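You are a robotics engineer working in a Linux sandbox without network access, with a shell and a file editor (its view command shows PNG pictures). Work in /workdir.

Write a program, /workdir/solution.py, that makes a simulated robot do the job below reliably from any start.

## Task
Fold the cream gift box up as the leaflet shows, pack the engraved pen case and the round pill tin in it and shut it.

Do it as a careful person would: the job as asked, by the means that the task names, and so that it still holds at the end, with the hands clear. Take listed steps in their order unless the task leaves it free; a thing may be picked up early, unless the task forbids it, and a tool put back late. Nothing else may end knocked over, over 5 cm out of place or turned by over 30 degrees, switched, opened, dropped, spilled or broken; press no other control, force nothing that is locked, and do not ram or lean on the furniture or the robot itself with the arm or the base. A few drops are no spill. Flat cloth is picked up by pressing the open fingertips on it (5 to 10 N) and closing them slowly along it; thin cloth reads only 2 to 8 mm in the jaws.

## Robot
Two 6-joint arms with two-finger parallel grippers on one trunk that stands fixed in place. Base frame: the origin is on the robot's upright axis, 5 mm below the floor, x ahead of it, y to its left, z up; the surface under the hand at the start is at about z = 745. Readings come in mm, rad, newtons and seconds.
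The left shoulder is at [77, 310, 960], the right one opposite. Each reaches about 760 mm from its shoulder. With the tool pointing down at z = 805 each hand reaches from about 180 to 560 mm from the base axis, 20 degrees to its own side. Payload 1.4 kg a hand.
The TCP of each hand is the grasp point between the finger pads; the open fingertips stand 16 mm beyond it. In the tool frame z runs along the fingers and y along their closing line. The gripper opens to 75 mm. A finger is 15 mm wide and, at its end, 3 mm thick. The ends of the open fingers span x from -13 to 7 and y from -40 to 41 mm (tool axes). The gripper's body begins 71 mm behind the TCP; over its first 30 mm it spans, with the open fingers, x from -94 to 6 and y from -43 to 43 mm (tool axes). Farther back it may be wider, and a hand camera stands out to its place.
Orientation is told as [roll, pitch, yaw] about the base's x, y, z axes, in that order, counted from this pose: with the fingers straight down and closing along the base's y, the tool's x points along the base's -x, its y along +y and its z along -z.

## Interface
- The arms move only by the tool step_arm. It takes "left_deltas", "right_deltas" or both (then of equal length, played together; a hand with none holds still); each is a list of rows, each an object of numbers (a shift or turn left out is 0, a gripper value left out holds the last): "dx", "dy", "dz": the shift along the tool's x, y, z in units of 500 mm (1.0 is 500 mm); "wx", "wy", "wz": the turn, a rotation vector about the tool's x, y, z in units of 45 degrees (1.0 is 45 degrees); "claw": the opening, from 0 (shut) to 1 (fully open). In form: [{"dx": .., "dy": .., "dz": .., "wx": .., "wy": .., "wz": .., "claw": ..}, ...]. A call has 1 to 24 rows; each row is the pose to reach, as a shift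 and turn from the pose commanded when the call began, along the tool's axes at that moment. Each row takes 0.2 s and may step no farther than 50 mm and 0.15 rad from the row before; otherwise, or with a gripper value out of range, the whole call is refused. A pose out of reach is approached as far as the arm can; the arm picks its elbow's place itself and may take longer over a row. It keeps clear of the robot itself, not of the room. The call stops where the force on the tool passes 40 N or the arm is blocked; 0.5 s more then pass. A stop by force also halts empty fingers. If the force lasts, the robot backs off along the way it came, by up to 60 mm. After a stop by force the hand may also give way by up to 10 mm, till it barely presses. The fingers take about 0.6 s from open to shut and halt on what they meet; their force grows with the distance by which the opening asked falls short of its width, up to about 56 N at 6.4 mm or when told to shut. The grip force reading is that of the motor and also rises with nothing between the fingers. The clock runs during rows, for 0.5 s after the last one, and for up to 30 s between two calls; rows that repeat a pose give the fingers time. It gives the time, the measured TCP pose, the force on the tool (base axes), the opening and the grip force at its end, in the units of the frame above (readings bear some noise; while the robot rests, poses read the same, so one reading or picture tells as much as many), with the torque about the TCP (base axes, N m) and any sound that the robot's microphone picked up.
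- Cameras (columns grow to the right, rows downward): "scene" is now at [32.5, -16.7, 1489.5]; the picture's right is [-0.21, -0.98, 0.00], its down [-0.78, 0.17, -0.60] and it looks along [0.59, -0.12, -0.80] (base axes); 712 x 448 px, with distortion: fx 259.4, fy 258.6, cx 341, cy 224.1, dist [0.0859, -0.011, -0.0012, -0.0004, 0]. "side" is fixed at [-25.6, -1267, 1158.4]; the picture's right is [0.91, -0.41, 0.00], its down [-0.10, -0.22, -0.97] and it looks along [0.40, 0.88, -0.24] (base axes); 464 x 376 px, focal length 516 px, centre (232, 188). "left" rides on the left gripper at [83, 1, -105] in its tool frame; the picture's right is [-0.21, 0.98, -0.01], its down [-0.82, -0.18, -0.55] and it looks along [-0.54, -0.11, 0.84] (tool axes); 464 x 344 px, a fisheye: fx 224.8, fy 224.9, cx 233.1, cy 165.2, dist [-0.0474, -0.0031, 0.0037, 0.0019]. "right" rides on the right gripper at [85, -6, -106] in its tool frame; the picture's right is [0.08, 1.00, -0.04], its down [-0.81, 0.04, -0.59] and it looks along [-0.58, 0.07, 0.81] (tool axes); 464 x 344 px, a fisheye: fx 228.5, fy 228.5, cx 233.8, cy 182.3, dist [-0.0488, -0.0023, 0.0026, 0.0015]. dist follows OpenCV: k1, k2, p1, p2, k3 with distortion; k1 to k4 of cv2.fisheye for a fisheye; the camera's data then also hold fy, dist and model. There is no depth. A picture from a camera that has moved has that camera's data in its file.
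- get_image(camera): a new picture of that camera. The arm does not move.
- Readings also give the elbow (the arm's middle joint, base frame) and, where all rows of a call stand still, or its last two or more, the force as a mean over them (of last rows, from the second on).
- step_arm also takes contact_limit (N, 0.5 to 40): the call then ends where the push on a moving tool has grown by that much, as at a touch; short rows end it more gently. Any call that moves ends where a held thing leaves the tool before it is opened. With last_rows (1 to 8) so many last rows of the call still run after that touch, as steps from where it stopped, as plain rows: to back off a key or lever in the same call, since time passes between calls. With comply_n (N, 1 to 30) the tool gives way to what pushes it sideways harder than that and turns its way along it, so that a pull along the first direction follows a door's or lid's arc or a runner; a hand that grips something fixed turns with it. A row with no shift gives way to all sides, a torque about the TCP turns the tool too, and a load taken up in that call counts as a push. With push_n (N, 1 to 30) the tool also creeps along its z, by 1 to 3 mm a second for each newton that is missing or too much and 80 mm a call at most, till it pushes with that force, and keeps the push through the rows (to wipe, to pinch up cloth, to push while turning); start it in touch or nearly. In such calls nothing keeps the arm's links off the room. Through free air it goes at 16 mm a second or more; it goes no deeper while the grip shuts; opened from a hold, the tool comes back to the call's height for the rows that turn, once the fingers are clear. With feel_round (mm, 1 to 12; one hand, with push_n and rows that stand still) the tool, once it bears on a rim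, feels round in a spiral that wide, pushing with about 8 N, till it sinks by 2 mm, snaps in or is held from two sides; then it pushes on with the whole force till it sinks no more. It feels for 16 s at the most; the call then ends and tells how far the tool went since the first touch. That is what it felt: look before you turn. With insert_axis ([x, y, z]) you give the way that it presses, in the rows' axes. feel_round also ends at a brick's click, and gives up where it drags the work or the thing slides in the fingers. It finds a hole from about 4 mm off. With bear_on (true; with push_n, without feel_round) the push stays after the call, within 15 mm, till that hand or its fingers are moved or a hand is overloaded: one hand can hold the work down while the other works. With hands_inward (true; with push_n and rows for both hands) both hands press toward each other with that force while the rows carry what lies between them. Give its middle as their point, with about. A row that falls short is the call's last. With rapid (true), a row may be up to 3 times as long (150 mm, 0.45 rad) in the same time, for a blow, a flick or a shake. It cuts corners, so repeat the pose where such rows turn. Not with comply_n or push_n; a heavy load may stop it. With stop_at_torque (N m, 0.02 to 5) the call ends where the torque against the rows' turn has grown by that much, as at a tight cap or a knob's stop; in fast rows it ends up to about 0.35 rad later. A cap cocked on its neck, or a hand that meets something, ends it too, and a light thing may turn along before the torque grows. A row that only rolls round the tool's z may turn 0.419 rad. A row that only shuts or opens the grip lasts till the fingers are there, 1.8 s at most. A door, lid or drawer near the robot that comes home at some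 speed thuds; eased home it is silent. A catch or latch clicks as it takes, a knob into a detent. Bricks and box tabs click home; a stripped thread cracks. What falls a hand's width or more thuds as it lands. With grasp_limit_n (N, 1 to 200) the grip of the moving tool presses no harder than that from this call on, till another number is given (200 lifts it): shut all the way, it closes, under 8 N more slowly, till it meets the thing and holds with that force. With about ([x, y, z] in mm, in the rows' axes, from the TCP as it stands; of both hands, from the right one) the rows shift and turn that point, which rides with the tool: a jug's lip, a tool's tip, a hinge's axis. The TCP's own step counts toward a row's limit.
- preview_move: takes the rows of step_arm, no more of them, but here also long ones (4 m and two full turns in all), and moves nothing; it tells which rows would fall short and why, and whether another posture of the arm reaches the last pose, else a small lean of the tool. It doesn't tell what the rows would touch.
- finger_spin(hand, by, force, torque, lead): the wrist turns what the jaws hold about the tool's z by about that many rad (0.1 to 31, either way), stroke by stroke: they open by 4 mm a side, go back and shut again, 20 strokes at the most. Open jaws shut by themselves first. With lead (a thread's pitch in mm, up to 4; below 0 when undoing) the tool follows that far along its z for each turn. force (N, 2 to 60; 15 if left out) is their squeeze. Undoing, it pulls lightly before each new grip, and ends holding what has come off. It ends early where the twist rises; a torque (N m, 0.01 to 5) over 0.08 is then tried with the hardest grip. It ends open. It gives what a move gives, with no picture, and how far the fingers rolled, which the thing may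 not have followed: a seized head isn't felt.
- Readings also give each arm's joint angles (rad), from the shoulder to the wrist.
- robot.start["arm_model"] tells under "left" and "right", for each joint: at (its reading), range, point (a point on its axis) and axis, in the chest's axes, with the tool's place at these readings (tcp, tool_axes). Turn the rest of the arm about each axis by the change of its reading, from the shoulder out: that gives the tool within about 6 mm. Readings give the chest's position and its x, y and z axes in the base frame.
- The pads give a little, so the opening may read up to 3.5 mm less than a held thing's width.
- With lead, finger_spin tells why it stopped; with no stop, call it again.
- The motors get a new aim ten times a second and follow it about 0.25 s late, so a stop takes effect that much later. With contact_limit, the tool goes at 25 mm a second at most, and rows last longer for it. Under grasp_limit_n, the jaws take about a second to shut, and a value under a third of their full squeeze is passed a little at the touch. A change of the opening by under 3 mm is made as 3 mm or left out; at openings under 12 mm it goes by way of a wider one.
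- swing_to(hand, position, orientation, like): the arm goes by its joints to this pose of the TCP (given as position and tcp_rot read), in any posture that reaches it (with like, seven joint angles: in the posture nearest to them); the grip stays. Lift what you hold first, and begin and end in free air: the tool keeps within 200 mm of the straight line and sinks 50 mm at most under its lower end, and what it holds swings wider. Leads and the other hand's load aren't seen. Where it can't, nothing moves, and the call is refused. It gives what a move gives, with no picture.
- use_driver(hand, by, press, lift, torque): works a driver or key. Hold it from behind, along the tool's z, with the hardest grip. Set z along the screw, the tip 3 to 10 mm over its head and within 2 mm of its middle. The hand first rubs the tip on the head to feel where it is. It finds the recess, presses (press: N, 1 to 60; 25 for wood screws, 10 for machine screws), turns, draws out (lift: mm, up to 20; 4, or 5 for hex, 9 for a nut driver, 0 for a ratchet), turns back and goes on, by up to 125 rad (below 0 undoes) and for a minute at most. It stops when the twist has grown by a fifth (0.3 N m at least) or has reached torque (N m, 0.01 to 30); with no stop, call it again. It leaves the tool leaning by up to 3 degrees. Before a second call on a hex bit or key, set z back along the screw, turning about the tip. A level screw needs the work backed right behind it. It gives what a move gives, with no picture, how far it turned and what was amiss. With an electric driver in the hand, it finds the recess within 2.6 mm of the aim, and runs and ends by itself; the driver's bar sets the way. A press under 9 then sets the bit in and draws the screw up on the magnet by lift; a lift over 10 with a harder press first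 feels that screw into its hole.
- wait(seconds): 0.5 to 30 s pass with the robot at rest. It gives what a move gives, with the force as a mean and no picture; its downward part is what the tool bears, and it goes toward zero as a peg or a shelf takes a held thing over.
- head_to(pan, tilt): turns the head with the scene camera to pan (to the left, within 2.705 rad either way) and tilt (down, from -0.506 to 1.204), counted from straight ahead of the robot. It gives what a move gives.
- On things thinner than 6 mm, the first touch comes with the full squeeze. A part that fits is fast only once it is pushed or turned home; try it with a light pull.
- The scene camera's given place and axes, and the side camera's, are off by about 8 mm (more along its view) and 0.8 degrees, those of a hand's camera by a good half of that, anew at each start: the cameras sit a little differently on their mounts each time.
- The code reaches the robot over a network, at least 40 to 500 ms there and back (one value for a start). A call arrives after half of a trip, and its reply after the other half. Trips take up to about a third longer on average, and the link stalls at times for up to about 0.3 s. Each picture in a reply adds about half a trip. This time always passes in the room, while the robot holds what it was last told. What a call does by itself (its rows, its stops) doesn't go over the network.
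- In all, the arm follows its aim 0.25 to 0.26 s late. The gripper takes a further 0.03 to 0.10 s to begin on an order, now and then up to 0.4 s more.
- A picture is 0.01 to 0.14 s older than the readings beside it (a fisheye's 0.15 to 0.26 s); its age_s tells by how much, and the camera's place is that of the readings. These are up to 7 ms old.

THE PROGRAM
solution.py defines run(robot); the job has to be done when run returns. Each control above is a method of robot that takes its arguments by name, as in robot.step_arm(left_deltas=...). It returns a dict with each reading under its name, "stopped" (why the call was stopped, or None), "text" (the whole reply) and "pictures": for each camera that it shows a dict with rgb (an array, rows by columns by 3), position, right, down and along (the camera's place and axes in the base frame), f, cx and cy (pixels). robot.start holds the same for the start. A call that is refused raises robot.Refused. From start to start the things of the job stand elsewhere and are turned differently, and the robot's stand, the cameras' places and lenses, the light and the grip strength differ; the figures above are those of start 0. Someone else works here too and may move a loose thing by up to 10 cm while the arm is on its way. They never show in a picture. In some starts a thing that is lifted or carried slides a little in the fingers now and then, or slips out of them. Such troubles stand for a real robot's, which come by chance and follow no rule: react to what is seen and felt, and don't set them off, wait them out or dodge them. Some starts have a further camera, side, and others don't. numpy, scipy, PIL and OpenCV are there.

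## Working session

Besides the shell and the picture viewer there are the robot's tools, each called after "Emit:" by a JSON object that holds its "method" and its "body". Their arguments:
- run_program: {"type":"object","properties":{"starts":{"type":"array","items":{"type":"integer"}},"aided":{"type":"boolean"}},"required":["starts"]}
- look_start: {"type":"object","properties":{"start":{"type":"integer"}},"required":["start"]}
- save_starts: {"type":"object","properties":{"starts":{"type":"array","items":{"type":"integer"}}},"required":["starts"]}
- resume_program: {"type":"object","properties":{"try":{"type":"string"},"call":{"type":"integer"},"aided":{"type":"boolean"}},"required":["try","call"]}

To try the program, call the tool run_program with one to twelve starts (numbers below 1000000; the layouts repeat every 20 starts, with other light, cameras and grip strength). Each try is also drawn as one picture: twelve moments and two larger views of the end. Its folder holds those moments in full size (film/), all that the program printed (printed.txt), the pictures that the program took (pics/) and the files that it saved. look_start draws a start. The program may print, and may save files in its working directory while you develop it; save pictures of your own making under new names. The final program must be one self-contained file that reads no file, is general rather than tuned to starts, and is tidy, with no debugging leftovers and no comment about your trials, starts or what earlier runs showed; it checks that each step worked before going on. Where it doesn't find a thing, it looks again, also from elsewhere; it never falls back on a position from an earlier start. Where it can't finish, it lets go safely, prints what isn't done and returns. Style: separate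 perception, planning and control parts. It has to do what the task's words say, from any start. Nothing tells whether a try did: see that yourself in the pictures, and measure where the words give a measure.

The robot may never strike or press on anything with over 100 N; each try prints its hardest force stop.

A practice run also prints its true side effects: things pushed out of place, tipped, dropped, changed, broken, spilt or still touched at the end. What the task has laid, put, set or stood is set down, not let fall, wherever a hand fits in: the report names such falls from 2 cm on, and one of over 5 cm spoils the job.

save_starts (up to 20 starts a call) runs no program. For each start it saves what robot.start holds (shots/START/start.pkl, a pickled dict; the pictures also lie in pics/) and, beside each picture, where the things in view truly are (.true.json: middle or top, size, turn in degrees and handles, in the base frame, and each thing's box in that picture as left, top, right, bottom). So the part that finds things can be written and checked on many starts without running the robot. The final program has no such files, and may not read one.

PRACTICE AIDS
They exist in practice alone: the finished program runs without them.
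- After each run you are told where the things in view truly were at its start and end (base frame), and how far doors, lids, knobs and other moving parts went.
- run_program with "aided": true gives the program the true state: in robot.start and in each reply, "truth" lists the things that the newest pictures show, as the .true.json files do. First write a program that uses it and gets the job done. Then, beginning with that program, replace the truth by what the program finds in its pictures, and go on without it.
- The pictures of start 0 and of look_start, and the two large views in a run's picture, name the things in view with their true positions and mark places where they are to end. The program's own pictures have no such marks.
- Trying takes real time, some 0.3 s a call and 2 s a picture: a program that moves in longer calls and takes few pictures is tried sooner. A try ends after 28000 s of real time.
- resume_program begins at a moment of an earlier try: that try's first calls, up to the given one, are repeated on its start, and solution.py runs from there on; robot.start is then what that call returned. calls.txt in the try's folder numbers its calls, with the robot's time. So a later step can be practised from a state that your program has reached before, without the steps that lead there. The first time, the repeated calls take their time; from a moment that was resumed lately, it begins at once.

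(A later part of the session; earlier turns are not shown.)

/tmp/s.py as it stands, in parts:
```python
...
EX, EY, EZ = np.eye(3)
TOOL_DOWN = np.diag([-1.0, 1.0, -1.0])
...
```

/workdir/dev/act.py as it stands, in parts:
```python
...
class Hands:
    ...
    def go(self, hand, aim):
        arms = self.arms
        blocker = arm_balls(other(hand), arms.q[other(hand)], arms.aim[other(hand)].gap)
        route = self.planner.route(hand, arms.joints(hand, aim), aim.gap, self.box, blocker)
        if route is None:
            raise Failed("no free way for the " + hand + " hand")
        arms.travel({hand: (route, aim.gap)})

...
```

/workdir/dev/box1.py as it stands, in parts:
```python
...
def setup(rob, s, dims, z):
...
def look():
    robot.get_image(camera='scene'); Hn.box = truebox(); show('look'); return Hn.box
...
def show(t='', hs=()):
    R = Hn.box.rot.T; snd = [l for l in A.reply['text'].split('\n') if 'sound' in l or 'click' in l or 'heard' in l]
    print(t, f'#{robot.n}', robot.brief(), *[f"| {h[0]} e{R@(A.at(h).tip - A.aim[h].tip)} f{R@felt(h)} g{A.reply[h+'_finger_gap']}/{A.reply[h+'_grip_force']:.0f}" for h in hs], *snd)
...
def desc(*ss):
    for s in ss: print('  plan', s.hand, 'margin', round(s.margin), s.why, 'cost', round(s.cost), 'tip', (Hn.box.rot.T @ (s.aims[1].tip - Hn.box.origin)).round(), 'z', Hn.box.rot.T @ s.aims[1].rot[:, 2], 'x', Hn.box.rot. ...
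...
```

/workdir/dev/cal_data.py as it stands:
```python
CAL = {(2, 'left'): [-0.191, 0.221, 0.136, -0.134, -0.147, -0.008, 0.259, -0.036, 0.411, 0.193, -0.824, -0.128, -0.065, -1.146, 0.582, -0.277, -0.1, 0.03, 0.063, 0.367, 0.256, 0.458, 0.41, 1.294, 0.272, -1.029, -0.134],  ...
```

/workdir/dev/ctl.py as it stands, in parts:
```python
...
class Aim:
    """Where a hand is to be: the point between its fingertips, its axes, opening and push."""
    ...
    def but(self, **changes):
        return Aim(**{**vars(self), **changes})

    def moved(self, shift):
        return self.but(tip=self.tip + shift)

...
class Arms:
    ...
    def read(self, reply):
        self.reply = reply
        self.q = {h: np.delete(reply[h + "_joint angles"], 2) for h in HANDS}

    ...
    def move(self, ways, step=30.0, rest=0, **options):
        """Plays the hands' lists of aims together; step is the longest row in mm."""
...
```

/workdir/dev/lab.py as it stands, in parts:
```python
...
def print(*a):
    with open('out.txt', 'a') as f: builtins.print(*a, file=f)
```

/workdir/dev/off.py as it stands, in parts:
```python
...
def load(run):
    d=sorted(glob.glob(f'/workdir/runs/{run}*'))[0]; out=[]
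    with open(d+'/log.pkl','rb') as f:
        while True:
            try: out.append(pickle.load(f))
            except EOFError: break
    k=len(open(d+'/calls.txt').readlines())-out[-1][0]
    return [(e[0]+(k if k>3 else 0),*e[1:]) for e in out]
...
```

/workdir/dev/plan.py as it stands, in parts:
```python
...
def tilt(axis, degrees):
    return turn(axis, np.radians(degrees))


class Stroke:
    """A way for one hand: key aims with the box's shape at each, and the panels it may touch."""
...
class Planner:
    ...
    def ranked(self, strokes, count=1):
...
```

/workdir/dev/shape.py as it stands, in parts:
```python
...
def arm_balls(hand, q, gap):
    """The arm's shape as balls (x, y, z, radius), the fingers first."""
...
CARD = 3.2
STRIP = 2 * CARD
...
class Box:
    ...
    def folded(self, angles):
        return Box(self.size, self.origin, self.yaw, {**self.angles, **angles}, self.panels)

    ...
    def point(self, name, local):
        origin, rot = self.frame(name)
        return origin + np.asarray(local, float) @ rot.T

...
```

```bash
cd /workdir && cat dev/act.py dev/lab.py dev/box1.py dev/e12.py
```

```text
class Failed(Exception):
    """A step can't be done or didn't work."""


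class Hands:
    """Carries out the planned strokes."""

    def __init__(self, arms, planner):
        self.arms, self.planner = arms, planner
        self.box = None

    def go(self, hand, aim):
        arms = self.arms
        blocker = arm_balls(other(hand), arms.q[other(hand)], arms.aim[other(hand)].gap)
        route = self.planner.route(hand, arms.joints(hand, aim), aim.gap, self.box, blocker)
        if route is None:
            raise Failed("no free way for the " + hand + " hand")
        arms.travel({hand: (route, aim.gap)})

    def park(self, *hands):
        for hand in hands or HANDS:
            if np.abs(self.arms.q[hand] - READY).max() > 0.1:
                self.go(hand, self.arms.aim_at(hand, READY, self.arms.aim[hand].gap))

    def begin(self, work, hold):
        self.hold = hold
        self.go(hold.hand, hold.aims[0])
        self.go(work.hand, work.aims[0])
        self.arms.move({hold.hand: [hold.aims[1].but(push=np.zeros(3)), hold.aims[1]]}, step=10)

    def end(self, work, hold):
        self.arms.move({hold.hand: [hold.aims[1].but(push=np.zeros(3)), hold.aims[0]]}, step=15)
        self.park(work.hand, hold.hand)

    def roll(self, stroke, length):
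        arms, hand, pose = self.arms, stroke.hand, stroke.pose
        axis = unit(rotvec(pose(10, 0, 0, 0).rot @ pose(0, 0, 0, 0).rot.T))
        gap = span = length + 8
        level = -np.degrees(3.0 / span)

        def inner_share():
            return 0.5 - 1000 * (axis @ arms.reply[hand + "_torque"]) / span / max(arms.reply[hand + "_ft_force"][2], 5)

        def rock(level, force, step):
            for _ in range(6):
                o.append(f'{level:.1f}:{inner_share():.1f}')
                if (inner_share() > 0.7) == (step > 0):
                    break
                level += step
                arms.move({hand: pose(level, 0, span, gap, force)})
            return level

        self.go(hand, stroke.aims[0]); o = self.o = []
        arms.move({hand: [pose(level, 0, span, gap), pose(level, 0, span, gap, 10)]}, step=5)
        level = rock(level, 10, 0.9)
        while (arms.reply[hand + "_grip_force"] < 2 or arms.reply[hand + "_finger_gap"] > length - 1) and gap > length - 9:
            gap = span = gap - 3.2
            arms.move({hand: pose(level, 0, span, gap, 10)}); o.append(st(hand, stroke))
        span = arms.reply[hand + "_finger_gap"]
        level -= 0.8
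        arms.move({hand: pose(level, 0, span, gap, 23)})
        level = rock(rock(level, 23, -0.8), 23, 0.45)
        arms.play({hand: [pose(level, 0, span, span - 8, 23)]}, grasp_limit_n=15); o.append(st(hand, stroke))
        for k, angle in enumerate((8, 20, stroke.top)):
            arms.move({hand: pose(angle, 0, span, span - 11.5 - 3.2 * k, 23 - k)}, step=4, rest=8 * (k == 2), grasp_limit_n=16 + k / 2); o.append((round(angle), *st(hand, stroke)))
        print('roll', robot.n, *o)
        arms.move({hand: pose(stroke.top * 0.6, 0, span, arms.aim[hand].gap, 16)}, step=6)
        arms.play({hand: [pose(stroke.top * 0.6, 0, span + 8, span + 8, force) for force in (12, 8, 4, 0)]}, grasp_limit_n=200)
        arms.move({hand: stroke.aims[-1]}, step=12)

    def recover(self):
        arms = self.arms
        for hand in HANDS:
            here = arms.at(hand)
            if here.tip[2] < self.box.origin[2] + 280:
                here.gap = min(here.gap + 12, OPENING) if here.gap > 1 else 0
                arms.move({hand: [here, here, here.moved(25 * EZ - 25 * here.rot[:, 2])]}, step=10, grasp_limit_n=200)
            arms.settle(hand)

    def braced(self, hand, aims, **options):
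        """Moves the working hand while the holding hand takes up a share of its sideways push."""
        held = self.hold.aims[1]
        self.arms.move({hand: aims, other(hand): [held.but(push=held.push - aim.push * [0.55, 0.55, 0]) for aim in aims]}, **options)

    def follow(self, work, limit, stride=10.0):
        """Pushes a panel through its course, raising the force as far as the card needs."""
        arms, hand, shapes = self.arms, work.hand, work.shapes
        tips = np.array([work.key(shape, 0).tip for shape in shapes])
        run = np.r_[0, np.cumsum(np.linalg.norm(np.diff(tips, axis=0), axis=1))]
        self.braced(hand, [work.aims[1], work.key(shapes[0], 0), work.key(shapes[0], 1)], step=6)
        at, force, stalls, o = 0, 2.5, 0, []
        while stalls < 2 and run[-1] - run[at] > 2:
            ahead = min(np.searchsorted(run, run[at] + stride), len(run) - 1)
            self.braced(hand, [work.key(shapes[i], force) for i in ((at + ahead + 1) // 2, ahead)], step=8)
            reached = int(np.linalg.norm(tips - arms.at(hand).tip, axis=1).argmin())
            gained = run[reached] - run[at]
            stalls += gained < 2 and force >= limit
            force = float(np.clip(force + np.clip((run[ahead] - run[at] - gained) * 0.17, -2.5, 2), 1, limit))
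            at = reached; o.append(f"{slope(shapes[at], work.name):.0f}:{dbg()} d{np.linalg.norm(tips[at] - arms.at(hand).tip):.0f} f{force:.0f};")
        print('follow', *o)
        return force

    def push(self, work):
        arms, hand, shapes = self.arms, work.hand, work.shapes
        force = self.follow(work, 16)
        self.braced(hand, [work.key(shapes[-1], force + 2)], rest=20); show('over')
        self.braced(hand, [work.key(shapes[len(shapes) * 7 // 8], force / 2), work.key(shapes[len(shapes) * 3 // 4], 0)] + work.aims[-2:], step=8)

    def curl(self, work):
        arms, hand = self.arms, work.hand
        force = self.follow(work, 20)
        for share in np.linspace(0, 1, 6):
            shape = work.shapes[-1].toward(work.home, share)
            gap = (work.key(work.home, 0, 0).tip - work.key(shape, 0, 0).tip) @ flat_axes(shape, "inner")[:, 0] + 3 * CARD
            arms.move({hand: work.key(shape, 0, gap).but(push=-max(force, 12) * EZ)}); show('sq', [hand])
        arms.move({hand: work.key(work.home, 0, 10).but(gap=0)}, rest=5); show('shut', [hand])
        arms.move({hand: [arms.aim[hand].but(gap=30)] * 3 + [work.aims[-1]]}, step=12); show('off')

    def pinch(self, work, dwell=(-2,)):
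        arms, hand, shapes, pushes = self.arms, work.hand, work.shapes, work.pushes
        arms.move({hand: work.aims[1]}, step=8, rest=1)
        arms.move({hand: work.aims[1].but(gap=0)}, rest=1); show('pinch', [hand])
        for i in range(1, len(shapes)):
            way = [work.key(shapes[i - 1].toward(shapes[i], share), 0, 0, pushes[i - 1] * (1 - share) + pushes[i] * share)
                   for share in np.linspace(0, 1, 9)[1:]]
            arms.move({hand: way}, step=10, rest=14 * (i - len(shapes) in dwell)); show('turn', [hand])
        arms.move({hand: [work.key(shapes[-1], 24)] * 3 + work.aims[-1:]}, step=10)
import pickle, time
np.set_printoptions(precision=1, suppress=True, linewidth=200)
SHORT = {'lid flap':'flap','right front ear':'front ear-','left front ear':'front ear+','right back ear':'back ear-','left back ear':'back ear+','left lid wing':'wing+','right lid wing':'wing-','lid':'lid','inner wall':'inner','wall top':'top','front wall':'front','back wall':'back','left side':'side+','right side':'side-'}
class Rec:
    def __init__(s, robot):
        s.r = robot; s.start = robot.start; s.Refused = robot.Refused; s.n = globals().get('RESUME_N', 0); s.T = {}; s.f = open('log.pkl', 'wb'); s.state = lambda: None
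        s.note('start', {}, robot.start)
    def note(s, name, kw, r):
        for t in r.get('truth') or []:
            k = t['name'].replace('cream gift box', '').strip(); s.T[SHORT.get(k, k)] = dict(t, n=s.n)
        pickle.dump((s.n, name, kw, r, s.state()), s.f); s.f.flush()
    def __getattr__(s, name):
        def f(**kw):
            r = getattr(s.r, name)(**kw); s.n += 1; s.note(name, kw, r); return r
        return f
    seen = {}
    def brief(s, pose=True):
        cur = {k.replace('ront ear', 'e').replace('ack ear', 'e'): round(t['now']) for k, t in s.T.items() if 'now' in t}; b = s.T.get('')
        if b: cur['box'] = tuple(round(x) for x in (*b['centre'], (b['yaw'] + 360) % 360 - 180, b['tilt']))
        ch = {k: v for k, v in cur.items() if np.abs(np.subtract(v, s.seen.get(k, 0))).max() > 1}; s.seen.update(ch)
        return ' '.join(f'{k}={v}'.replace(' ', '') for k, v in ch.items())
import builtins
def print(*a):
    with open('out.txt', 'a') as f: builtins.print(*a, file=f)
d = np.radians
def setup(rob, s, dims, z):
    global A, P, Hn, robot, DIMS, Z
    robot = Rec(rob); A = Arms(robot); P = Planner(A); Hn = Hands(A, P); DIMS, Z = dims, z
    for h in HANDS: A.model[h].set(CAL[s, h]); A.aim[h] = A.at(h)
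    robot.state = lambda: (dict(A.sent), {h: vars(A.aim[h]) for h in HANDS}, dict(A.drive))
    if 'RESUME' in globals():
        robot.f.seek(0); robot.f.truncate(); robot.note('start', {}, dict(robot.start, truth=RESUME_T))
        A.sent, aims, A.drive = pickle.loads(RESUME); A.aim = {h: Aim(**aims[h]) for h in HANDS}
    Hn.box = truebox()
def truebox():
    T = robot.T; b = T['']; y = d(b['yaw'] + 180); n = b['n']
    Pv = np.array([T[k]['pivot'] for k in ('flap', 'lid', 'back', 'front', 'top', 'inner') if k in T and T[k]['n'] == n] + [b['centre']])[:, :2]
    o = np.array(b['centre'][:2])
    if len(Pv) > 2:
        v = np.linalg.svd(Pv - Pv.mean(0))[2][0]; v *= np.sign(v @ [-np.sin(y), np.cos(y)]); y = np.arctan2(-v[0], v[1])
    return Box(DIMS, (*o, Z), y, {k: t['now'] for k, t in T.items() if 'now' in t})
def look():
    robot.get_image(camera='scene'); Hn.box = truebox(); show('look'); return Hn.box
def felt(h):
    J = levers(h, A.q[h], TIP); w = 1 / (A.FRICTION * A.STIFFNESS)
    return np.linalg.lstsq(J * w[:, None], (A.strain(h) - A.drive[h] * A.FRICTION + A.DROOP) * A.STIFFNESS * w, rcond=None)[0]
def dbg(): return robot.brief()
def show(t='', hs=()):
    R = Hn.box.rot.T; snd = [l for l in A.reply['text'].split('\n') if 'sound' in l or 'click' in l or 'heard' in l]
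    print(t, f'#{robot.n}', robot.brief(), *[f"| {h[0]} e{R@(A.at(h).tip - A.aim[h].tip)} f{R@felt(h)} g{A.reply[h+'_finger_gap']}/{A.reply[h+'_grip_force']:.0f}" for h in hs], *snd)
def st(h, s): return (A.reply[h + '_finger_gap'], round(A.reply[h + '_grip_force']), *robot.brief().split())
def desc(*ss):
    for s in ss: print('  plan', s.hand, 'margin', round(s.margin), s.why, 'cost', round(s.cost), 'tip', (Hn.box.rot.T @ (s.aims[1].tip - Hn.box.origin)).round(), 'z', Hn.box.rot.T @ s.aims[1].rot[:, 2], 'x', Hn.box.rot.T @ s.aims[1].rot[:, 0])
def do_roll(name, top, need):
    for k in range(3):
        if Hn.box.angles[name] < need: try_roll(name, top)
    assert Hn.box.angles[name] >= need
def why(ss):
    ok = sorted([s for s in ss if P.rate(s, -150)], key=lambda s: -s.margin)
    for s in ok[:3]: print('why', s.hand, round(s.margin), s.why, 'reach', [round(P.reach(s.hand, a)[2]) for a in s.aims], 'room', [(round(P.room(arm_balls(s.hand, P.reach(s.hand, a)[0], a.gap), b, s.touch)), P.why) for a, b in s.keys], (100 * min((P.reach(s.hand, a) for a in s.aims), key=lambda r: r[2])[1]).astype(int))
def do(op, works, hs):
    works, hs = list(works), list(hs)
    if not P.pair(works, hs): why(works); why(hs)
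    w, h, m = P.pair(works, hs); desc(w, h)
    Hn.begin(w, h); op(w); Hn.box = truebox(); Hn.end(w, h); look()
def do_wall(name, spots):
    b = Hn.box; c = course(b, name, [{name: 75}, {name: 144}])
    do(Hn.push, hooks(c, name, (20, -20, 50, -50)), holds([b, c[-1]], spots, 22)); assert Hn.box.angles[name] > 60
def try_roll(name, top):
    b = Hn.box; s = P.ranked(rolls(b, name, top))[0]; desc(s)
    try: Hn.roll(s, b.panels[name].length)
    except Stopped as e: print(robot.n, str(e)[:30], *Hn.o); Hn.recover()
    Hn.box = truebox(); Hn.park(); look()
def run(rob):
    setup(rob, 2, (196, 163, 47), 738.6); b = look()
    for n, s in (('side+', 1), ('side-', -1)):
        if Hn.box.angles[n] < 60: do_roll(n, 34, 9); do_wall(n, [(s * u, v, 0) for u in (0, -30) for v in (-35, 0, 35)])
    for n in ('front ear+', 'front ear-', 'back ear+', 'back ear-'):
        if Hn.box.angles[n] < 60: do(Hn.pinch, ear_pinches(Hn.box, n), holds([Hn.box], [(0, -200, 0), (0, 160, 0)], 10))
    F = lambda *rows: [dict(zip(('front', 'top', 'inner'), r)) for r in rows]
    spots = [(0, v, (30 - v) / 20) for v in (30, 0, -30)]
    if slope(Hn.box, 'inner') < 40:
        do_roll('inner', 34, 9); b = Hn.box
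        c = course(b, 'inner', F((8, 10, 26), (25, 13, 31), (66, 10, 28)))
        do(Hn.push, hooks(c, 'inner', (0,)), holds([b, c[-1]], spots, 22))
    b = Hn.box
    if b.angles['inner'] < 35:
        c = [b] + [b.folded(a) for a in F((20, 20, 45), (4, 30, 60), (4, 45, 88), (30, 25, 55), (85, 15, 42), (55, 15, 42))]
        do(lambda w: Hn.pinch(w, (-2, -4)), pinches('inner', edge_grips(b, 'inner', 28), c, 28, [-f * EZ for f in (0, 4, 7, 9, 0)] + [b.rot @ [0, -4, 0], 0 * EZ]), holds(c[:1] + c[-2:], [(0, -104, 0)], 18))
    b = Hn.box; assert slope(b, 'inner') > 95
    c = course(b, 'inner', F((70, 25, 55), (72, 40, 75), (76, 50, 80)))
    do(Hn.curl, curls(c), holds([b, c[-1]], spots, 15))
```

View /workdir/start0/pics/000_scene.png

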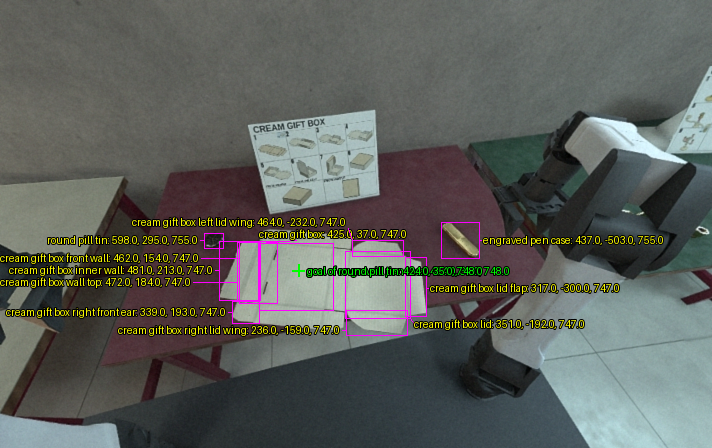

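```bash
cd /workdir && bash dev/out | tail -40; cat dev/off.py dev/mont.py dev/trace.py; ls runs | tail -5; ls runs/037_start2
```

```text
turn #189 be-=89 | l e[-0.5 0.1 0.6] f[0.3 -0.3 -0.5] g2.0/59
turn #190 be-=134 | l e[1 -0.1 1 ] f[0.3 -0.8 -1.8] g2.0/59
turn #191 be-=80 | l e[-0.6 0.4 0 ] f[0.3 -0.4 -0.9] g2.0/59
look #197 side-=79 be-=75
 plan left margin 7 front ear+ cost 3 tip [0 161 2] z [-0 -0.1 -1 ] x [-1 -0 0]
roll 211 -3.1:0.5 -2.2:1.2 (51, 0) (47.9, 0) (46.2, 8) (42.8, 3) -3.0:0.8 -3.8:0.6 -3.8:0.6 -3.4:1 (40.5, 14) (8, 40.5, 14, 'inner=11') (20, 40.5, 14, 'inner=18', 'top=5') (28, 40.5, 14, 'inner=24', 'fe+=78')
look #216 inner=7 fe+=75 top=-1 box=(391,81,740,5,0)
 plan left margin 9 front ear+ cost 3 tip [0 161 -0] z [0 -0.1 -1 ] x [-1 0 0]
roll 233 -3.1:0.1 -2.2:0.2 -1.3:0.5 -0.4:1.1 (51.7, 0) (47.6, 0) (45.9, 6) (42.5, 4, 'inner=9') -1.2:1 -2.0:0.8 -2.8:0.5 -2.8:0.5 -2.4:0.9 (41.5, 12) (8, 41.5, 11, 'inner=16') (20, 29.2, 0, 'inner=7') (28, 25.8, 0, 'fe+=79')
look #238 fe+=76
 plan left margin 8 front ear+ cost 3 tip [0 161 1] z [-0 -0.1 -1 ] x [-1 -0 0]
roll 254 -3.1:0.2 -2.2:0.9 (51, 0) (47.9, 0) (45.6, 3) (42.5, 6, 'inner=9') -3.0:0.9 -3.8:0.8 -4.6:0.3 -4.6:0.3 -4.2:0.6 -3.7:0.8 (41.1, 13) (8, 41.1, 13, 'inner=18') (20, 41.1, 13, 'inner=26', 'top=4') (28, 41.1, 12, 'inner=33', 'fe+=80', 'top=6')
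look #259 inner=14 fe+=75 top=0 box=(391,79,740,5,0)
 plan left margin 25 reach cost 0 tip [0 163 14] z [0 -0.4 -0.9] x [-1 0 0]
 plan right margin 25 reach cost 2 tip [0 0 3] z [0.3 0.3 -0.9] x [-0.8 0.6 0 ]
follow 34:inner=23 top=7 front=10 d14 f1; 45:front=17 d13 f1; 52:front=20 d11 f1; 56:front=25 d10 f2; 63:front=29 d10 f2; 68:front=33 d8 f3; 72:front=37 d9 f4; 76:front=42 side+=81 d9 f5; 82:fe+=78 front=48 d9 f5; 88:fe+=80 front=55 fe-=78 side+=78 side-=76 d9 f5; 95:fe+=82 front=62 fe-=80 d8 f5; 102:fe+=84 front=70 fe-=83 d9 f5; 104:front=72 d8 f5;
over #278 fe+=86 front=75 fe-=85
look #284 inner=15 fe+=76 top=1 front=41 fe-=76
 plan left margin 11 reach cost 3 tip [0 132 53] z [0.3 -0.5 -0.8] x [-1 -0.2 -0.2]
 plan right margin 25 reach cost 0 tip [-0 -104 3] z [0.5 0.5 -0.7] x [-0.8 0.6 0 ]
pinch #290 box=(393,81,740,5,0) | l e[0.9 0.3 -1.3] f[-0.5 0.3 0.5] g2.0/58
turn #291 inner=47 top=12 front=25 | l e[1.8 0.4 0.7] f[0.5 -0.3 -5.9] g2.0/59
turn #292 inner=77 front=5 | l e[0.9 3.6 -4.4] f[-2.6 -0 -1 ] g2.0/58
turn #293 inner=124 top=10 | l e[-0.2 4 -5.3] f[-1.3 -1.3 -6.6] g2.0/59
turn #294 inner=77 top=3 front=29 box=(393,81,742,5,1) | l e[1.9 4.3 -0.3] f[-0.8 -0.7 1 ] g2.0/59
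turn #295 inner=58 fe+=87 front=80 fe-=86 side+=76 side-=74 back=4 box=(393,81,745,5,4) | l e[0.7 4.3 8.7] f[1.8 -5.7 -2.9] g2.0/59
turn #296 fe+=78 top=1 front=54 fe-=76 back=1 box=(393,81,742,5,1) | l e[1.7 3.1 0.8] f[-0 -0.5 -0.7] g2.0/59
look #303 inner=60 fe+=75 front=43 box=(393,81,740,5,0)
 plan left margin 17 front ear+ cost 0 tip [-0 147 65] z [-0 -0.2 -1 ] x [-1 0 0]
 plan right margin 21 back ear- cost 0 tip [0 30 3] z [0.5 0.5 -0.7] x [-0.8 0.6 0 ]
follow 125:inner=73 front=52 box=(395,83,740,5,0) d3 f2; 140:inner=81 fe+=79 front=59 fe-=78 d3 f2; 156:inner=90 fe+=81 top=4 front=62 fe-=80 d3 f2; 164:front=66 fe-=85 d3 f3; 171:fe+=84 front=70 fe-=90 d4 f4; 175:fe+=90 front=74 fe-=96 d8 f5; 181:inner=92 fe+=95 front=77 fe-=101 d10 f6; 183:fe+=98 front=80 fe-=105 side-=76 d11 f8; 198:inner=101 fe+=95 side+=83 side-=84 d9 f8; 206:inner=114 fe+=88 top=6 front=78 fe-=88 side+=88 side-=88 d6 f8;
sq #319 inner=134 fe+=90 top=8 front=90 fe-=90 | l e[-3.7 4.4 -11 ] f[-0.6 0.4 -6.8] g22.4/2
sq #320 inner=136 | l e[-3.5 3.3 -9.1] f[-0.5 0.4 -7.3] g22.4/3
sq #321 top=12 | l e[-4.1 3.1 -4.8] f[0.8 -0.5 -11.3] g21.1/11
sq #322 inner=134 top=21 | l e[-3.9 4.5 -1.8] f[1.4 -1.1 -14.1] g18.0/20
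sq #323 inner=132 top=28 | l e[-4.1 2.5 1.3] f[2.1 -1.5 -16.3] g16.0/22
sq #324 inner=127 top=43 | l e[-4.2 2.4 2.2] f[2.3 -1.5 -17.4] g11.6/23
shut #325 inner=123 top=56 side+=90 side-=90 | l e[-3.6 3.1 1.8] f[2.1 -1.4 -4.8] g8.2/59
off #326 inner=79 fe+=82 top=28 front=52 fe-=79 side+=83 side-=79
look #331 
import pickle,glob,json,os,sys
for f in ('kin','cam','shape'): exec(open(f'/workdir/dev/{f}.py').read())
np.set_printoptions(precision=1,suppress=True,linewidth=200)
def load(run):
    d=sorted(glob.glob(f'/workdir/runs/{run}*'))[0]; out=[]
    with open(d+'/log.pkl','rb') as f:
        while True:
            try: out.append(pickle.load(f))
            except EOFError: break
    k=len(open(d+'/calls.txt').readlines())-out[-1][0]
    return [(e[0]+(k if k>3 else 0),*e[1:]) for e in out]
def truth0(s):
    T={}
    for c in ['scene','left','right','side']:
        for t in json.load(open(f'/workdir/shots/{s}/pics/000_{c}.true.json'))['things']: T[t['name'].replace('cream gift box','').strip()]=t
    return T
def boxpose(T):
    P=np.array([T[k][f] for k in ('lid flap','lid','back wall','front wall','wall top','inner wall') if k in T for f in ('centre','pivot')]+[T['']['centre']])
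    v=np.linalg.svd(P-P.mean(0))[2][0]; y=np.radians(T['']['yaw']+180)
    if v@[-np.sin(y),np.cos(y),0]<0: v=-v
    return np.array([*T['']['centre'][:2],(sum(T['']['foot_top_z'])+T['']['centre'][2])/3-1.6]),np.arctan2(-v[0],v[1])
def ortho(c,o,yaw,ur,vr,sc,z=3.2):
    U,V=np.meshgrid(np.arange(ur[1],ur[0],-1/sc),np.arange(vr[1],vr[0],-1/sc),indexing='ij')
    P=np.stack([U,V,U*0+z],-1)@turn(EZ,yaw).T+o
    px=c.project(P).astype(np.float32)
    return cv2.remap(c.rgb[...,::-1].copy(),px[...,0],px[...,1],cv2.INTER_CUBIC)
exec(open('/workdir/dev/cal_data.py').read())
def truecams(run,s):
    out=[]
    for n,name,kw,r,st in load(run):
        if 'left_position' in r: last=r
        if name=='get_image':
            h=kw['camera']; c=Camera(r['pictures'][h]); c.n=n; c.hand=h
            if h in HANDS and (s,h) in CAL:
                M=ArmModel(h);M.set(CAL[s,h]); q=np.delete(last[h+'_joint angles'],2)
                p,R=M.pose(q,np.tanh((inverse(h,*st[0][h])[0]-q)/.004)); pn,Rn=forward(h,q)
                c.pos=p+R@(Rn.T@(c.pos-pn)+M.camera_shift); c.rot=R@M.camera_tilt@Rn.T@c.rot
            out.append(c)
    return out
import sys,cv2,numpy as np,glob
# mont.py run cols scale names...
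run,cols,sc=sys.argv[1],int(sys.argv[2]),float(sys.argv[3])
d=sorted(glob.glob(f'/workdir/runs/{run}*'))[0]
fs=[]
for n in sys.argv[4:]:
    if ':' in n:
        pat,a,b=n.split(':'); fs+=sorted(glob.glob(f'{d}/pics/*{pat}*.png'))[int(a) if a else None:int(b) if b else None]
    else: fs+=sorted(glob.glob(f'{d}/pics/{n}*.png'))
ims=[]
for f in fs:
    im=cv2.imread(f)
    if 'left' in f or 'right' in f: im=im[::-1,::-1]
    if 'scene' in f: im=cv2.resize(im[100:358,170:518],(464,344),interpolation=cv2.INTER_CUBIC)
    if 'side' in f: im=cv2.resize(im[100:300,60:330],(464,344),interpolation=cv2.INTER_CUBIC)
    im=cv2.resize(im,None,fx=sc,fy=sc,interpolation=cv2.INTER_CUBIC)
    cv2.putText(im,f.split('/')[-1][:-4],(3,14),0,0.5,(0,255,255),1);ims.append(im)
while len(ims)%cols: ims.append(ims[0]*0)
cv2.imwrite('/tmp/a.png',np.vstack([np.hstack(ims[i:i+cols]) for i in range(0,len(ims),cols)]))
exec(open('/workdir/dev/off.py').read());exec(open('/workdir/dev/ctl.py').read())
run,s,h,n0,n1=sys.argv[1],int(sys.argv[2]),sys.argv[3],int(sys.argv[4]),int(sys.argv[5])
o,yaw=boxpose(truth0(s)); Rb=turn(EZ,yaw); M=ArmModel(h); M.set(CAL[s,h])
for n,name,kw,r,st in load(run):
    if n>n1: break
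    T={t['name'].replace('cream gift box','').strip():t for t in r.get('truth') or []}
    if n<=n0 and '' in T and 'lid' in T: o_,yaw=boxpose(T); o[:2]=o_[:2]; Rb=turn(EZ,yaw)
    if 'left_position' not in r or n<n0: continue
    q=np.delete(r[h+'_joint angles'],2); e=inverse(h,*st[0][h])[0]-q; p,R=M.pose(q,np.tanh(e/.004)); aim=st[1][h]
    import re
    print(re.sub(r' +',' ',f"{n} tip{Rb.T@(p+R@TIP-o)} e{Rb.T@(p+R@TIP-aim['tip'])} r{np.degrees(Rb.T@rotvec(R@aim['rot'].T))} g{aim['gap']:.0f}/{r[h+'_finger_gap']}/{r[h+'_grip_force']} F{(Rb.T@r[h+'_ft_force']).astype(int)} T{(Rb.T@r[h+'_torque']*100).astype(int)}").replace('[ ','['), (Rb.T@(T['']['centre']-o))[:2].round() if '' in T else '')
033_start2
034_start2
035_start2
036_start2
037_start2
calls.txt
film
film.png
log.pkl
out.txt
pics
printed.txt
solution.py
```

```bash
cd /workdir && python3 - <<'P'
exec(open('dev/off.py').read())
L=load('037'); T={}
for e in L:
    if e[0]>325: break
    for t in e[3].get('truth') or []: T[t['name']]=t
    last=e
for t in T.values(): print(t)
print(last[3]['text'])
P
cat runs/037_start2/printed.txt | tail -30; ls runs/037_start2/film runs/037_start2/pics
```

```text
{'name': 'cream gift box', 'centre': [395.0, 84.0, 740.0], 'size': [196.0, 163.0, 3.0], 'yaw': -175.0, 'tilt': 0, 'foot_top_z': [739.0, 742.0]}
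{'name': 'engraved pen case', 'centre': [459.0, -290.0, 749.0], 'size': [140.0, 34.0, 20.0], 'yaw': 173.0, 'tilt': 0, 'foot_top_z': [739.0, 759.0]}
{'name': 'cream gift box inside', 'top': [395.0, 82.0, 742.0], 'size': [169.0, 126.0], 'yaw': -175.0}
{'name': 'round pill tin', 'centre': [393.0, 386.0, 748.0], 'size': [52.0, 52.0, 19.0], 'yaw': 4.0, 'tilt': 0, 'foot_top_z': [739.0, 757.0]}
{'name': 'cream gift box wall top', 'centre': [388.0, 162.0, 789.0], 'moves': 'turns', 'axis': [1.0, 0.09, 0.0], 'pivot': [388.0, 164.0, 787.0], 'now': 55.9, 'shut_open': [90.0, 0.0]}
{'name': 'cream gift box front wall', 'centre': [388.0, 165.0, 764.0], 'moves': 'turns', 'axis': [1.0, 0.09, 0.0], 'pivot': [388.0, 165.0, 740.0], 'now': 90.7, 'shut_open': [90.0, 0.0]}
{'name': 'cream gift box inner wall', 'centre': [388.0, 159.0, 768.0], 'handles': [[388.0, 159.0, 753.0]], 'moves': 'turns', 'axis': [1.0, 0.09, 0.0], 'pivot': [388.0, 159.0, 791.0], 'now': 123.2, 'shut_open': [90.0, 0.0]}
{'name': 'cream gift box left front ear', 'centre': [456.0, 168.0, 764.0], 'handles': [[433.0, 166.0, 755.0]], 'moves': 'turns', 'axis': [0.01, 0.0, 1.0], 'pivot': [486.0, 170.0, 764.0], 'now': 90.0, 'shut_open': [90.0, 0.0]}
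{'name': 'cream gift box right front ear', 'centre': [320.0, 155.0, 764.0], 'handles': [[343.0, 158.0, 760.0]], 'moves': 'turns', 'axis': [0.01, 0.0, -1.0], 'pivot': [290.0, 153.0, 764.0], 'now': 90.0, 'shut_open': [90.0, 0.0]}
{'name': 'cream gift box left side', 'centre': [493.0, 93.0, 764.0], 'moves': 'turns', 'axis': [0.09, -1.0, 0.0], 'pivot': [493.0, 93.0, 740.0], 'now': 89.5, 'shut_open': [90.0, 0.0]}
{'name': 'cream gift box right side', 'centre': [297.0, 75.0, 764.0], 'moves': 'turns', 'axis': [-0.09, 1.0, 0.0], 'pivot': [297.0, 75.0, 740.0], 'now': 89.5, 'shut_open': [90.0, 0.0]}
{'name': 'cream gift box back wall', 'centre': [404.0, -21.0, 740.0], 'moves': 'turns', 'axis': [-1.0, -0.09, 0.0], 'pivot': [402.0, 2.0, 740.0], 'now': 0.0, 'shut_open': [90.0, 0.0]}
{'name': 'cream gift box left back ear', 'centre': [475.0, 6.0, 764.0], 'handles': [[456.0, -1.0, 755.0]], 'moves': 'turns', 'axis': [-0.01, 0.0, -1.0], 'pivot': [500.0, 15.0, 764.0], 'now': 75.0, 'shut_open': [90.0, 0.0]}
{'name': 'cream gift box right back ear', 'centre': [330.0, -7.0, 764.0], 'handles': [[350.0, -11.0, 760.0]], 'moves': 'turns', 'axis': [-0.01, 0.0, 1.0], 'pivot': [304.0, -3.0, 764.0], 'now': 75.1, 'shut_open': [90.0, 0.0]}
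{'name': 'cream gift box lid flap', 'centre': [420.0, -218.0, 740.0], 'handles': [[422.0, -230.0, 740.0]], 'moves': 'turns', 'axis': [-1.0, -0.09, 0.0], 'pivot': [419.0, -199.0, 740.0], 'now': 0.0, 'shut_open': [90.0, 0.0]}
{'name': 'cream gift box lid', 'centre': [413.0, -120.0, 740.0], 'moves': 'turns', 'axis': [-1.0, -0.09, 0.0], 'pivot': [406.0, -44.0, 740.0], 'now': -0.0, 'shut_open': [90.0, 0.0]}
{'name': 'cream gift box right lid wing', 'centre': [303.0, -133.0, 740.0], 'handles': [[290.0, -146.0, 740.0]], 'moves': 'turns', 'axis': [-0.09, 1.0, 0.0], 'pivot': [320.0, -129.0, 740.0], 'now': 0.0, 'shut_open': [90.0, 0.0]}
{'name': 'cream gift box left lid wing', 'centre': [523.0, -116.0, 740.0], 'handles': [[538.0, -126.0, 740.0]], 'moves': 'turns', 'axis': [0.09, -1.0, 0.0], 'pivot': [505.0, -115.0, 740.0], 'now': 0.0, 'shut_open': [90.0, 0.0]}
{'name': 'cream gift box leaflet', 'centre': [735.0, -84.0, 871.0], 'size': [420.0, 193.0, 265.0], 'yaw': -84.0, 'tilt': 0, 'foot_top_z': [739.0, 1004.0]}
time: 917.5
left_position: [382.5, 160.3, 776.6]
left_tcp_rot: [0.005, 0.023, 0.092]
left_ft_force: [0.5, -0.7, 2.3]
left_mean force: [-0.61, -0.89, 1.64]
left_torque: [0.23, 0.09, 0.0]
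left_finger_gap: 8.2
left_grip_force: 58.9
left_joint angles: [0.353, 0.702, 0.0, 1.726, 0.737, 1.566, 0.445]
left_elbow: [239.1, 234.1, 1161.9]
right_position: [384.0, 108.7, 753.3]
right_tcp_rot: [0.857, -0.029, -0.627]
right_ft_force: [-3.0, -2.9, 14.1]
right_mean force: [-3.1, -2.67, 13.98]
right_torque: [0.08, 0.12, 0.02]
right_finger_gap: 0.0
right_grip_force: 45.3
right_joint angles: [0.785, 0.862, 0.0, 2.004, -0.578, 1.47, 1.443]
right_elbow: [215.9, -144.0, 1132.1]
left joints allow a turn about the tool's z of: [2.618, -1.571]
chest position: [-0.1, -0.2, 960.0]
chest axes: [[1.0, 0.0, 0.0002], [0.0, 1.0, 0.0001], [-0.0002, -0.0001, 1.0]]
head pan, tilt: [0.066, 1.107]
runs/037_start2/film:
00_146s.png
01_184s.png
02_225s.png
03_282s.png
04_335s.png
05_406s.png
06_462s.png
07_523s.png
08_629s.png
09_728s.png
10_841s.png
11_941s.png

runs/037_start2/pics:
144_scene.json
144_scene.png
145_scene.json
145_scene.png
175_scene.json
175_scene.png
191_scene.json
191_scene.png
208_scene.json
208_scene.png
226_scene.json
226_scene.png
244_scene.json
244_scene.png
264_scene.json
264_scene.png
287_scene.json
287_scene.png
309_scene.json
309_scene.png
335_scene.json
335_scene.png
355_scene.json
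355_scene.png
384_scene.json
384_scene.png
```

```bash
cd /workdir && cat > dev/e13.py <<'P'
def presses(box, hand):
    axes = box.rot
    for along, lean, cant, spin in product((45, -45, 60, -60), (0, 20, 35), (0, 20, -20, 35, -35), (0, 90, -90, 180)):
        rot = axes @ tilt(EY, cant) @ tilt(EX, lean) @ tilt(EZ, spin) @ TOOL_DOWN
        down = Aim(box.point('top', [STRIP / 2, 0, -CARD / 2]) + axes[:, 0] * along, rot, 0, -30 * EZ)
        yield Stroke(hand, [(Aim(down.tip + 40 * EZ, rot), box), (down, box)], ('front', 'top', 'inner', 'front ear+', 'front ear-'), lean / 10 + abs(cant) / 10 + 3 * (spin % 180 == 0))
def run(rob):
    setup(rob, 2, (196, 163, 47), 738.6); b = Hn.box
    A.move({'left': A.aim['left'].but(gap=12, push=0 * EZ)}, rest=3); show('loose', ['left'])
    r = A.aim['right']; A.move({'right': [r.but(push=0 * EZ), r.but(push=0 * EZ).moved(60 * EZ - 30 * r.rot[:, 2])]}); show('free', ['left'])
    home = b.folded(dict(front=90, top=90, inner=90)); Hn.box = home
    P.things['arm'] = arm_balls('left', A.q['left'], 12)
    s = P.ranked(presses(home, 'right'))[0]; desc(s); del P.things['arm']
    Hn.go('right', s.aims[0]); A.move({'right': s.aims[1].but(push=0 * EZ).moved(4 * EZ)}, step=8)
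    for f in (4, 8, 12, 16, 20, 24, 28, 32):
        A.move({'right': s.aims[1].but(push=-f * EZ)}, rest=2); show(f, ['right'])
    A.move({'right': [s.aims[1].but(push=0 * EZ), s.aims[0]]}); show('up')
    A.move({'left': [A.aim['left'].but(gap=40)] * 3}); show('open')
    A.move({'left': A.aim['left'].moved(70 * EZ)}); look()
P
bash dev/mk e13 037 325
```

```text
(no output)
```

Emit:
{"method": "resume_program", "body": {"try": "037_start2", "call": 325, "aided": true}}

```text
start 2: the program crashed; ended at 922 s after 2 calls; force stops 0; side effects: gift box front is still touched; gift box inner is still touched; picture: runs/038_start2/film.png
truly, at the start (base frame, mm): cream gift box middle [381.0, 112.0, 740.0], turned -168.0 degrees; engraved pen case middle [459.0, -290.0, 749.0], turned 173.0 degrees; cream gift box inside top [381.0, 110.0, 742.0], turned -168.0 degrees; round pill tin middle [393.0, 386.0, 748.0], turned 4.0 degrees; cream gift box wall top middle [354.0, 241.0, 740.0], turned to -0.0 degrees (shut 90.0, open 0.0); cream gift box front wall middle [360.0, 215.0, 740.0], turned to -0.0 degrees (shut 90.0, open 0.0); cream gift box inner wall middle [349.0, 267.0, 740.0], turned to 0.0 degrees (shut 90.0, open 0.0); cream gift box left front ear middle [478.0, 242.0, 740.0], turned to -0.0 degrees (shut 90.0, open 0.0); cream gift box right front ear middle [240.0, 193.0, 740.0], turned to -0.0 degrees (shut 90.0, open 0.0); cream gift box left side middle [500.0, 136.0, 740.0], turned to 0.0 degrees (shut 90.0, open 0.0); cream gift box right side middle [262.0, 88.0, 740.0], turned to 0.0 degrees (shut 90.0, open 0.0); cream gift box back wall middle [402.0, 9.0, 740.0], turned to -0.0 degrees (shut 90.0, open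 0.0); cream gift box left back ear middle [521.0, 34.0, 740.0], turned to 0.0 degrees (shut 90.0, open 0.0); cream gift box right back ear middle [283.0, -15.0, 740.0], turned to 0.0 degrees (shut 90.0, open 0.0); cream gift box lid flap middle [441.0, -182.0, 740.0], turned to 0.0 degrees (shut 90.0, open 0.0); cream gift box lid middle [422.0, -89.0, 740.0], turned to 0.0 degrees (shut 90.0, open 0.0)
truly, at the end (base frame, mm): cream gift box middle [395.0, 84.0, 740.0], turned -175.0 degrees; engraved pen case middle [459.0, -290.0, 749.0], turned 173.0 degrees; cream gift box inside top [395.0, 82.0, 742.0], turned -175.0 degrees; round pill tin middle [393.0, 386.0, 748.0], turned 4.0 degrees; cream gift box inner wall middle [389.0, 157.0, 768.0], turned to 124.1 degrees (shut 90.0, open 0.0); cream gift box wall top middle [388.0, 162.0, 789.0], turned to 49.9 degrees (shut 90.0, open 0.0); cream gift box front wall middle [388.0, 165.0, 764.0], turned to 90.6 degrees (shut 90.0, open 0.0); cream gift box right front ear middle [319.0, 156.0, 764.0], turned to 90.0 degrees (shut 90.0, open 0.0); cream gift box left front ear middle [457.0, 168.0, 764.0], turned to 90.0 degrees (shut 90.0, open 0.0); cream gift box right side middle [297.0, 75.0, 764.0], turned to 88.6 degrees (shut 90.0, open 0.0); cream gift box left side middle [493.0, 93.0, 764.0], turned to 88.9 degrees (shut 90.0, open 0.0); cream gift box right back ear middle [330.0, -7.0, 764.0], turned to 75.1 degrees (shut 90.0, open 0.0); cream gift box back wall middle [404.0, -21.0, 740.0], turned to -0.0 degrees (shut 90.0, open 0.0); cream gift box left back ear middle [475.0, 6.0, 764.0], turned to 75.0 degrees (shut 90.0, open 0.0); cream gift box lid middle [413.0, -120.0, 740.0], turned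 to 0.0 degrees (shut 90.0, open 0.0); cream gift box right lid wing middle [303.0, -133.0, 740.0], turned to 0.0 degrees (shut 90.0, open 0.0)
truly, parts that move: cream gift box wall top turns from 90 (shut) to 0 (open) degrees: -0 at the start, -1.1 to 55.9 on the way, 49.9 at the end; cream gift box front wall turns from 90 (shut) to 0 (open) degrees: -0 at the start, -0.6 to 90.7 on the way, 90.6 at the end; cream gift box inner wall turns from 90 (shut) to 0 (open) degrees: 0 at the start, 0 to 135.8 on the way, 124.1 at the end; cream gift box left front ear turns from 90 (shut) to 0 (open) degrees: -0 at the start, -1.7 to 133.7 on the way, 90 at the end; cream gift box right front ear turns from 90 (shut) to 0 (open) degrees: -0 at the start, -2 to 134 on the way, 90 at the end; cream gift box left side turns from 90 (shut) to 0 (open) degrees: 0 at the start, 0 to 89.5 on the way, 88.9 at the end; cream gift box right side turns from 90 (shut) to 0 (open) degrees: 0 at the start, 0 to 135.3 on the way, 88.6 at the end; cream gift box back wall turns from 90 (shut) to 0 (open) degrees: -0 at the start, -1 to 3.6 on the way, -0 at the end
Traceback (most recent call last):
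  File "solution.py", line 902, in run
    r = A.aim['right']; A.move({'right': [r.but(push=0 * EZ), r.but(push=0 * EZ).moved(60 * EZ - 30 * r.rot[:, 2])]}); show('free', ['left'])
                        ~~~~~~^^^^^^^^^^^^^^^^^^^^^^^^^^^^^^^^^^^^^^^^^^^^^^^^^^^^^^^^^^^^^^^^^^^^^^^^^^^^^^^^^^^^^^^
  File "solution.py", line 388, in move
    self.play({h: a + a[-1:] * rest for h, a in aims.items()}, **options)
    ~~~~~~~~~^^^^^^^^^^^^^^^^^^^^^^^^^^^^^^^^^^^^^^^^^^^^^^^^^^^^^^^^^^^^
  File "solution.py", line 411, in play
    raise Stopped(self.reply["stopped"] or [l for l in self.reply["text"].split('\n') if 'out of reach' in l])
<run_path>.Stopped: stopped in row 8 (left hand): the held thing left the tool; the commanded pose is now the measured one
```

```bash
cd /workdir && bash dev/out
```

```text
== 038_start2
loose #326 inner=124 top=46 front=90 fe-=90 fe+=90 side-=88 side+=89 be-=75 be+=75 box=(395,84,740,5,0) | l e[-2.7 1.5 1.7] f[1.7 -1 -4.2] g12.9/6
```

```bash
cd /workdir && python3 - <<'P'
s=open('dev/e13.py').read()
s=s.replace("""    A.move({'left': A.aim['left'].but(gap=12, push=0 * EZ)}, rest=3); show('loose', ['left'])
""","")
s=s.replace("""    for f in (4, 8, 12, 16, 20, 24, 28, 32):
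        A.move({'right': s.aims[1].but(push=-f * EZ)}, rest=2); show(f, ['right'])
""","""    for f, g in ((4, 0), (10, 0), (10, 12), (14, 12), (18, 12), (22, 12), (26, 12), (30, 12), (33, 12), (30, 0), (30, 15), (30, 0)):
        try: A.move({'right': s.aims[1].but(push=-f * EZ), 'left': A.aim['left'].but(gap=g, push=0 * EZ)}, rest=3)
        except Stopped as e: print(e)
        show((f, g), ['right', 'left'])
""")
open('dev/e13.py','w').write(s)
P
bash dev/mk e13 037 325
```

```text
(no output)
```

Emit:
{"method": "resume_program", "body": {"try": "037_start2", "call": 325, "aided": true}}

```text
start 2: the program crashed; ended at 921 s after 1 calls; force stops 0; side effects: gift box front is still touched; gift box inner is still touched; picture: runs/039_start2/film.png
truly, at the start (base frame, mm): cream gift box middle [381.0, 112.0, 740.0], turned -168.0 degrees; engraved pen case middle [459.0, -290.0, 749.0], turned 173.0 degrees; cream gift box inside top [381.0, 110.0, 742.0], turned -168.0 degrees; round pill tin middle [393.0, 386.0, 748.0], turned 4.0 degrees; cream gift box wall top middle [354.0, 241.0, 740.0], turned to -0.0 degrees (shut 90.0, open 0.0); cream gift box front wall middle [360.0, 215.0, 740.0], turned to -0.0 degrees (shut 90.0, open 0.0); cream gift box inner wall middle [349.0, 267.0, 740.0], turned to 0.0 degrees (shut 90.0, open 0.0); cream gift box left front ear middle [478.0, 242.0, 740.0], turned to -0.0 degrees (shut 90.0, open 0.0); cream gift box right front ear middle [240.0, 193.0, 740.0], turned to -0.0 degrees (shut 90.0, open 0.0); cream gift box left side middle [500.0, 136.0, 740.0], turned to 0.0 degrees (shut 90.0, open 0.0); cream gift box right side middle [262.0, 88.0, 740.0], turned to 0.0 degrees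 (shut 90.0, open 0.0); cream gift box back wall middle [402.0, 9.0, 740.0], turned to -0.0 degrees (shut 90.0, open 0.0); cream gift box left back ear middle [521.0, 34.0, 740.0], turned to 0.0 degrees (shut 90.0, open 0.0); cream gift box right back ear middle [283.0, -15.0, 740.0], turned to 0.0 degrees (shut 90.0, open 0.0); cream gift box lid flap middle [441.0, -182.0, 740.0], turned to 0.0 degrees (shut 90.0, open 0.0); cream gift box lid middle [422.0, -89.0, 740.0], turned to 0.0 degrees (shut 90.0, open 0.0)
truly, at the end (base frame, mm): cream gift box middle [395.0, 84.0, 740.0], turned -175.0 degrees; engraved pen case middle [459.0, -290.0, 749.0], turned 173.0 degrees; cream gift box inside top [395.0, 82.0, 742.0], turned -175.0 degrees; round pill tin middle [393.0, 386.0, 748.0], turned 4.0 degrees; cream gift box inner wall middle [388.0, 159.0, 767.0], turned to 122.5 degrees (shut 90.0, open 0.0); cream gift box wall top middle [388.0, 162.0, 789.0], turned to 56.7 degrees (shut 90.0, open 0.0); cream gift box front wall middle [388.0, 165.0, 764.0], turned to 90.6 degrees (shut 90.0, open 0.0); cream gift box right front ear middle [320.0, 156.0, 764.0], turned to 90.0 degrees (shut 90.0, open 0.0); cream gift box right side middle [297.0, 75.0, 764.0], turned to 89.5 degrees (shut 90.0, open 0.0); cream gift box right back ear middle [330.0, -7.0, 764.0], turned to 75.1 degrees (shut 90.0, open 0.0); cream gift box left side middle [493.0, 93.0, 764.0], turned to 89.5 degrees (shut 90.0, open 0.0); cream gift box back wall middle [404.0, -21.0, 741.0], turned to -0.3 degrees (shut 90.0, open 0.0); cream gift box left back ear middle [475.0, 6.0, 764.0], turned to 75.0 degrees (shut 90.0, open 0.0); cream gift box lid middle [413.0, -120.0, 740.0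], turned to -0.0 degrees (shut 90.0, open 0.0); cream gift box right lid wing middle [303.0, -133.0, 740.0], turned to 0.0 degrees (shut 90.0, open 0.0); cream gift box left lid wing middle [525.0, -113.0, 740.0], turned to 0.0 degrees (shut 90.0, open 0.0)
truly, parts that move: cream gift box wall top turns from 90 (shut) to 0 (open) degrees: -0 at the start, -0 to 56.7 on the way, 56.7 at the end; cream gift box front wall turns from 90 (shut) to 0 (open) degrees: -0 at the start, -0 to 90.7 on the way, 90.6 at the end; cream gift box inner wall turns from 90 (shut) to 0 (open) degrees: 0 at the start, 0 to 123.2 on the way, 122.5 at the end; cream gift box left front ear turns from 90 (shut) to 0 (open) degrees: -0 at the start, -0 to -0 on the way, -0 at the end; cream gift box right front ear turns from 90 (shut) to 0 (open) degrees: -0 at the start, -0 to 90 on the way, 90 at the end; cream gift box left side turns from 90 (shut) to 0 (open) degrees: 0 at the start, 0 to 89.5 on the way, 89.5 at the end; cream gift box right side turns from 90 (shut) to 0 (open) degrees: 0 at the start, 0 to 89.5 on the way, 89.5 at the end; cream gift box back wall turns from 90 (shut) to 0 (open) degrees: -0 at the start, -0.3 to -0 on the way, -0.3 at the end
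Traceback (most recent call last):
  File "solution.py", line 904, in run
    s = P.ranked(presses(home, 'right'))[0]; desc(s); del P.things['arm']
        ~~~~~~~~~~~~~~~~~~~~~~~~~~~~~~~~^^^
IndexError: list index out of range
```

```bash
cd /workdir && bash dev/out
```

```text
== 039_start2
free #326 inner=123 top=57 front=91 fe-=90 side-=90 side+=90 be-=75 be+=75 fe+=90 box=(395,84,740,5,0) | l e[-3.6 3.1 1.8] f[2.1 -1.4 -4.8] g8.2/59
```

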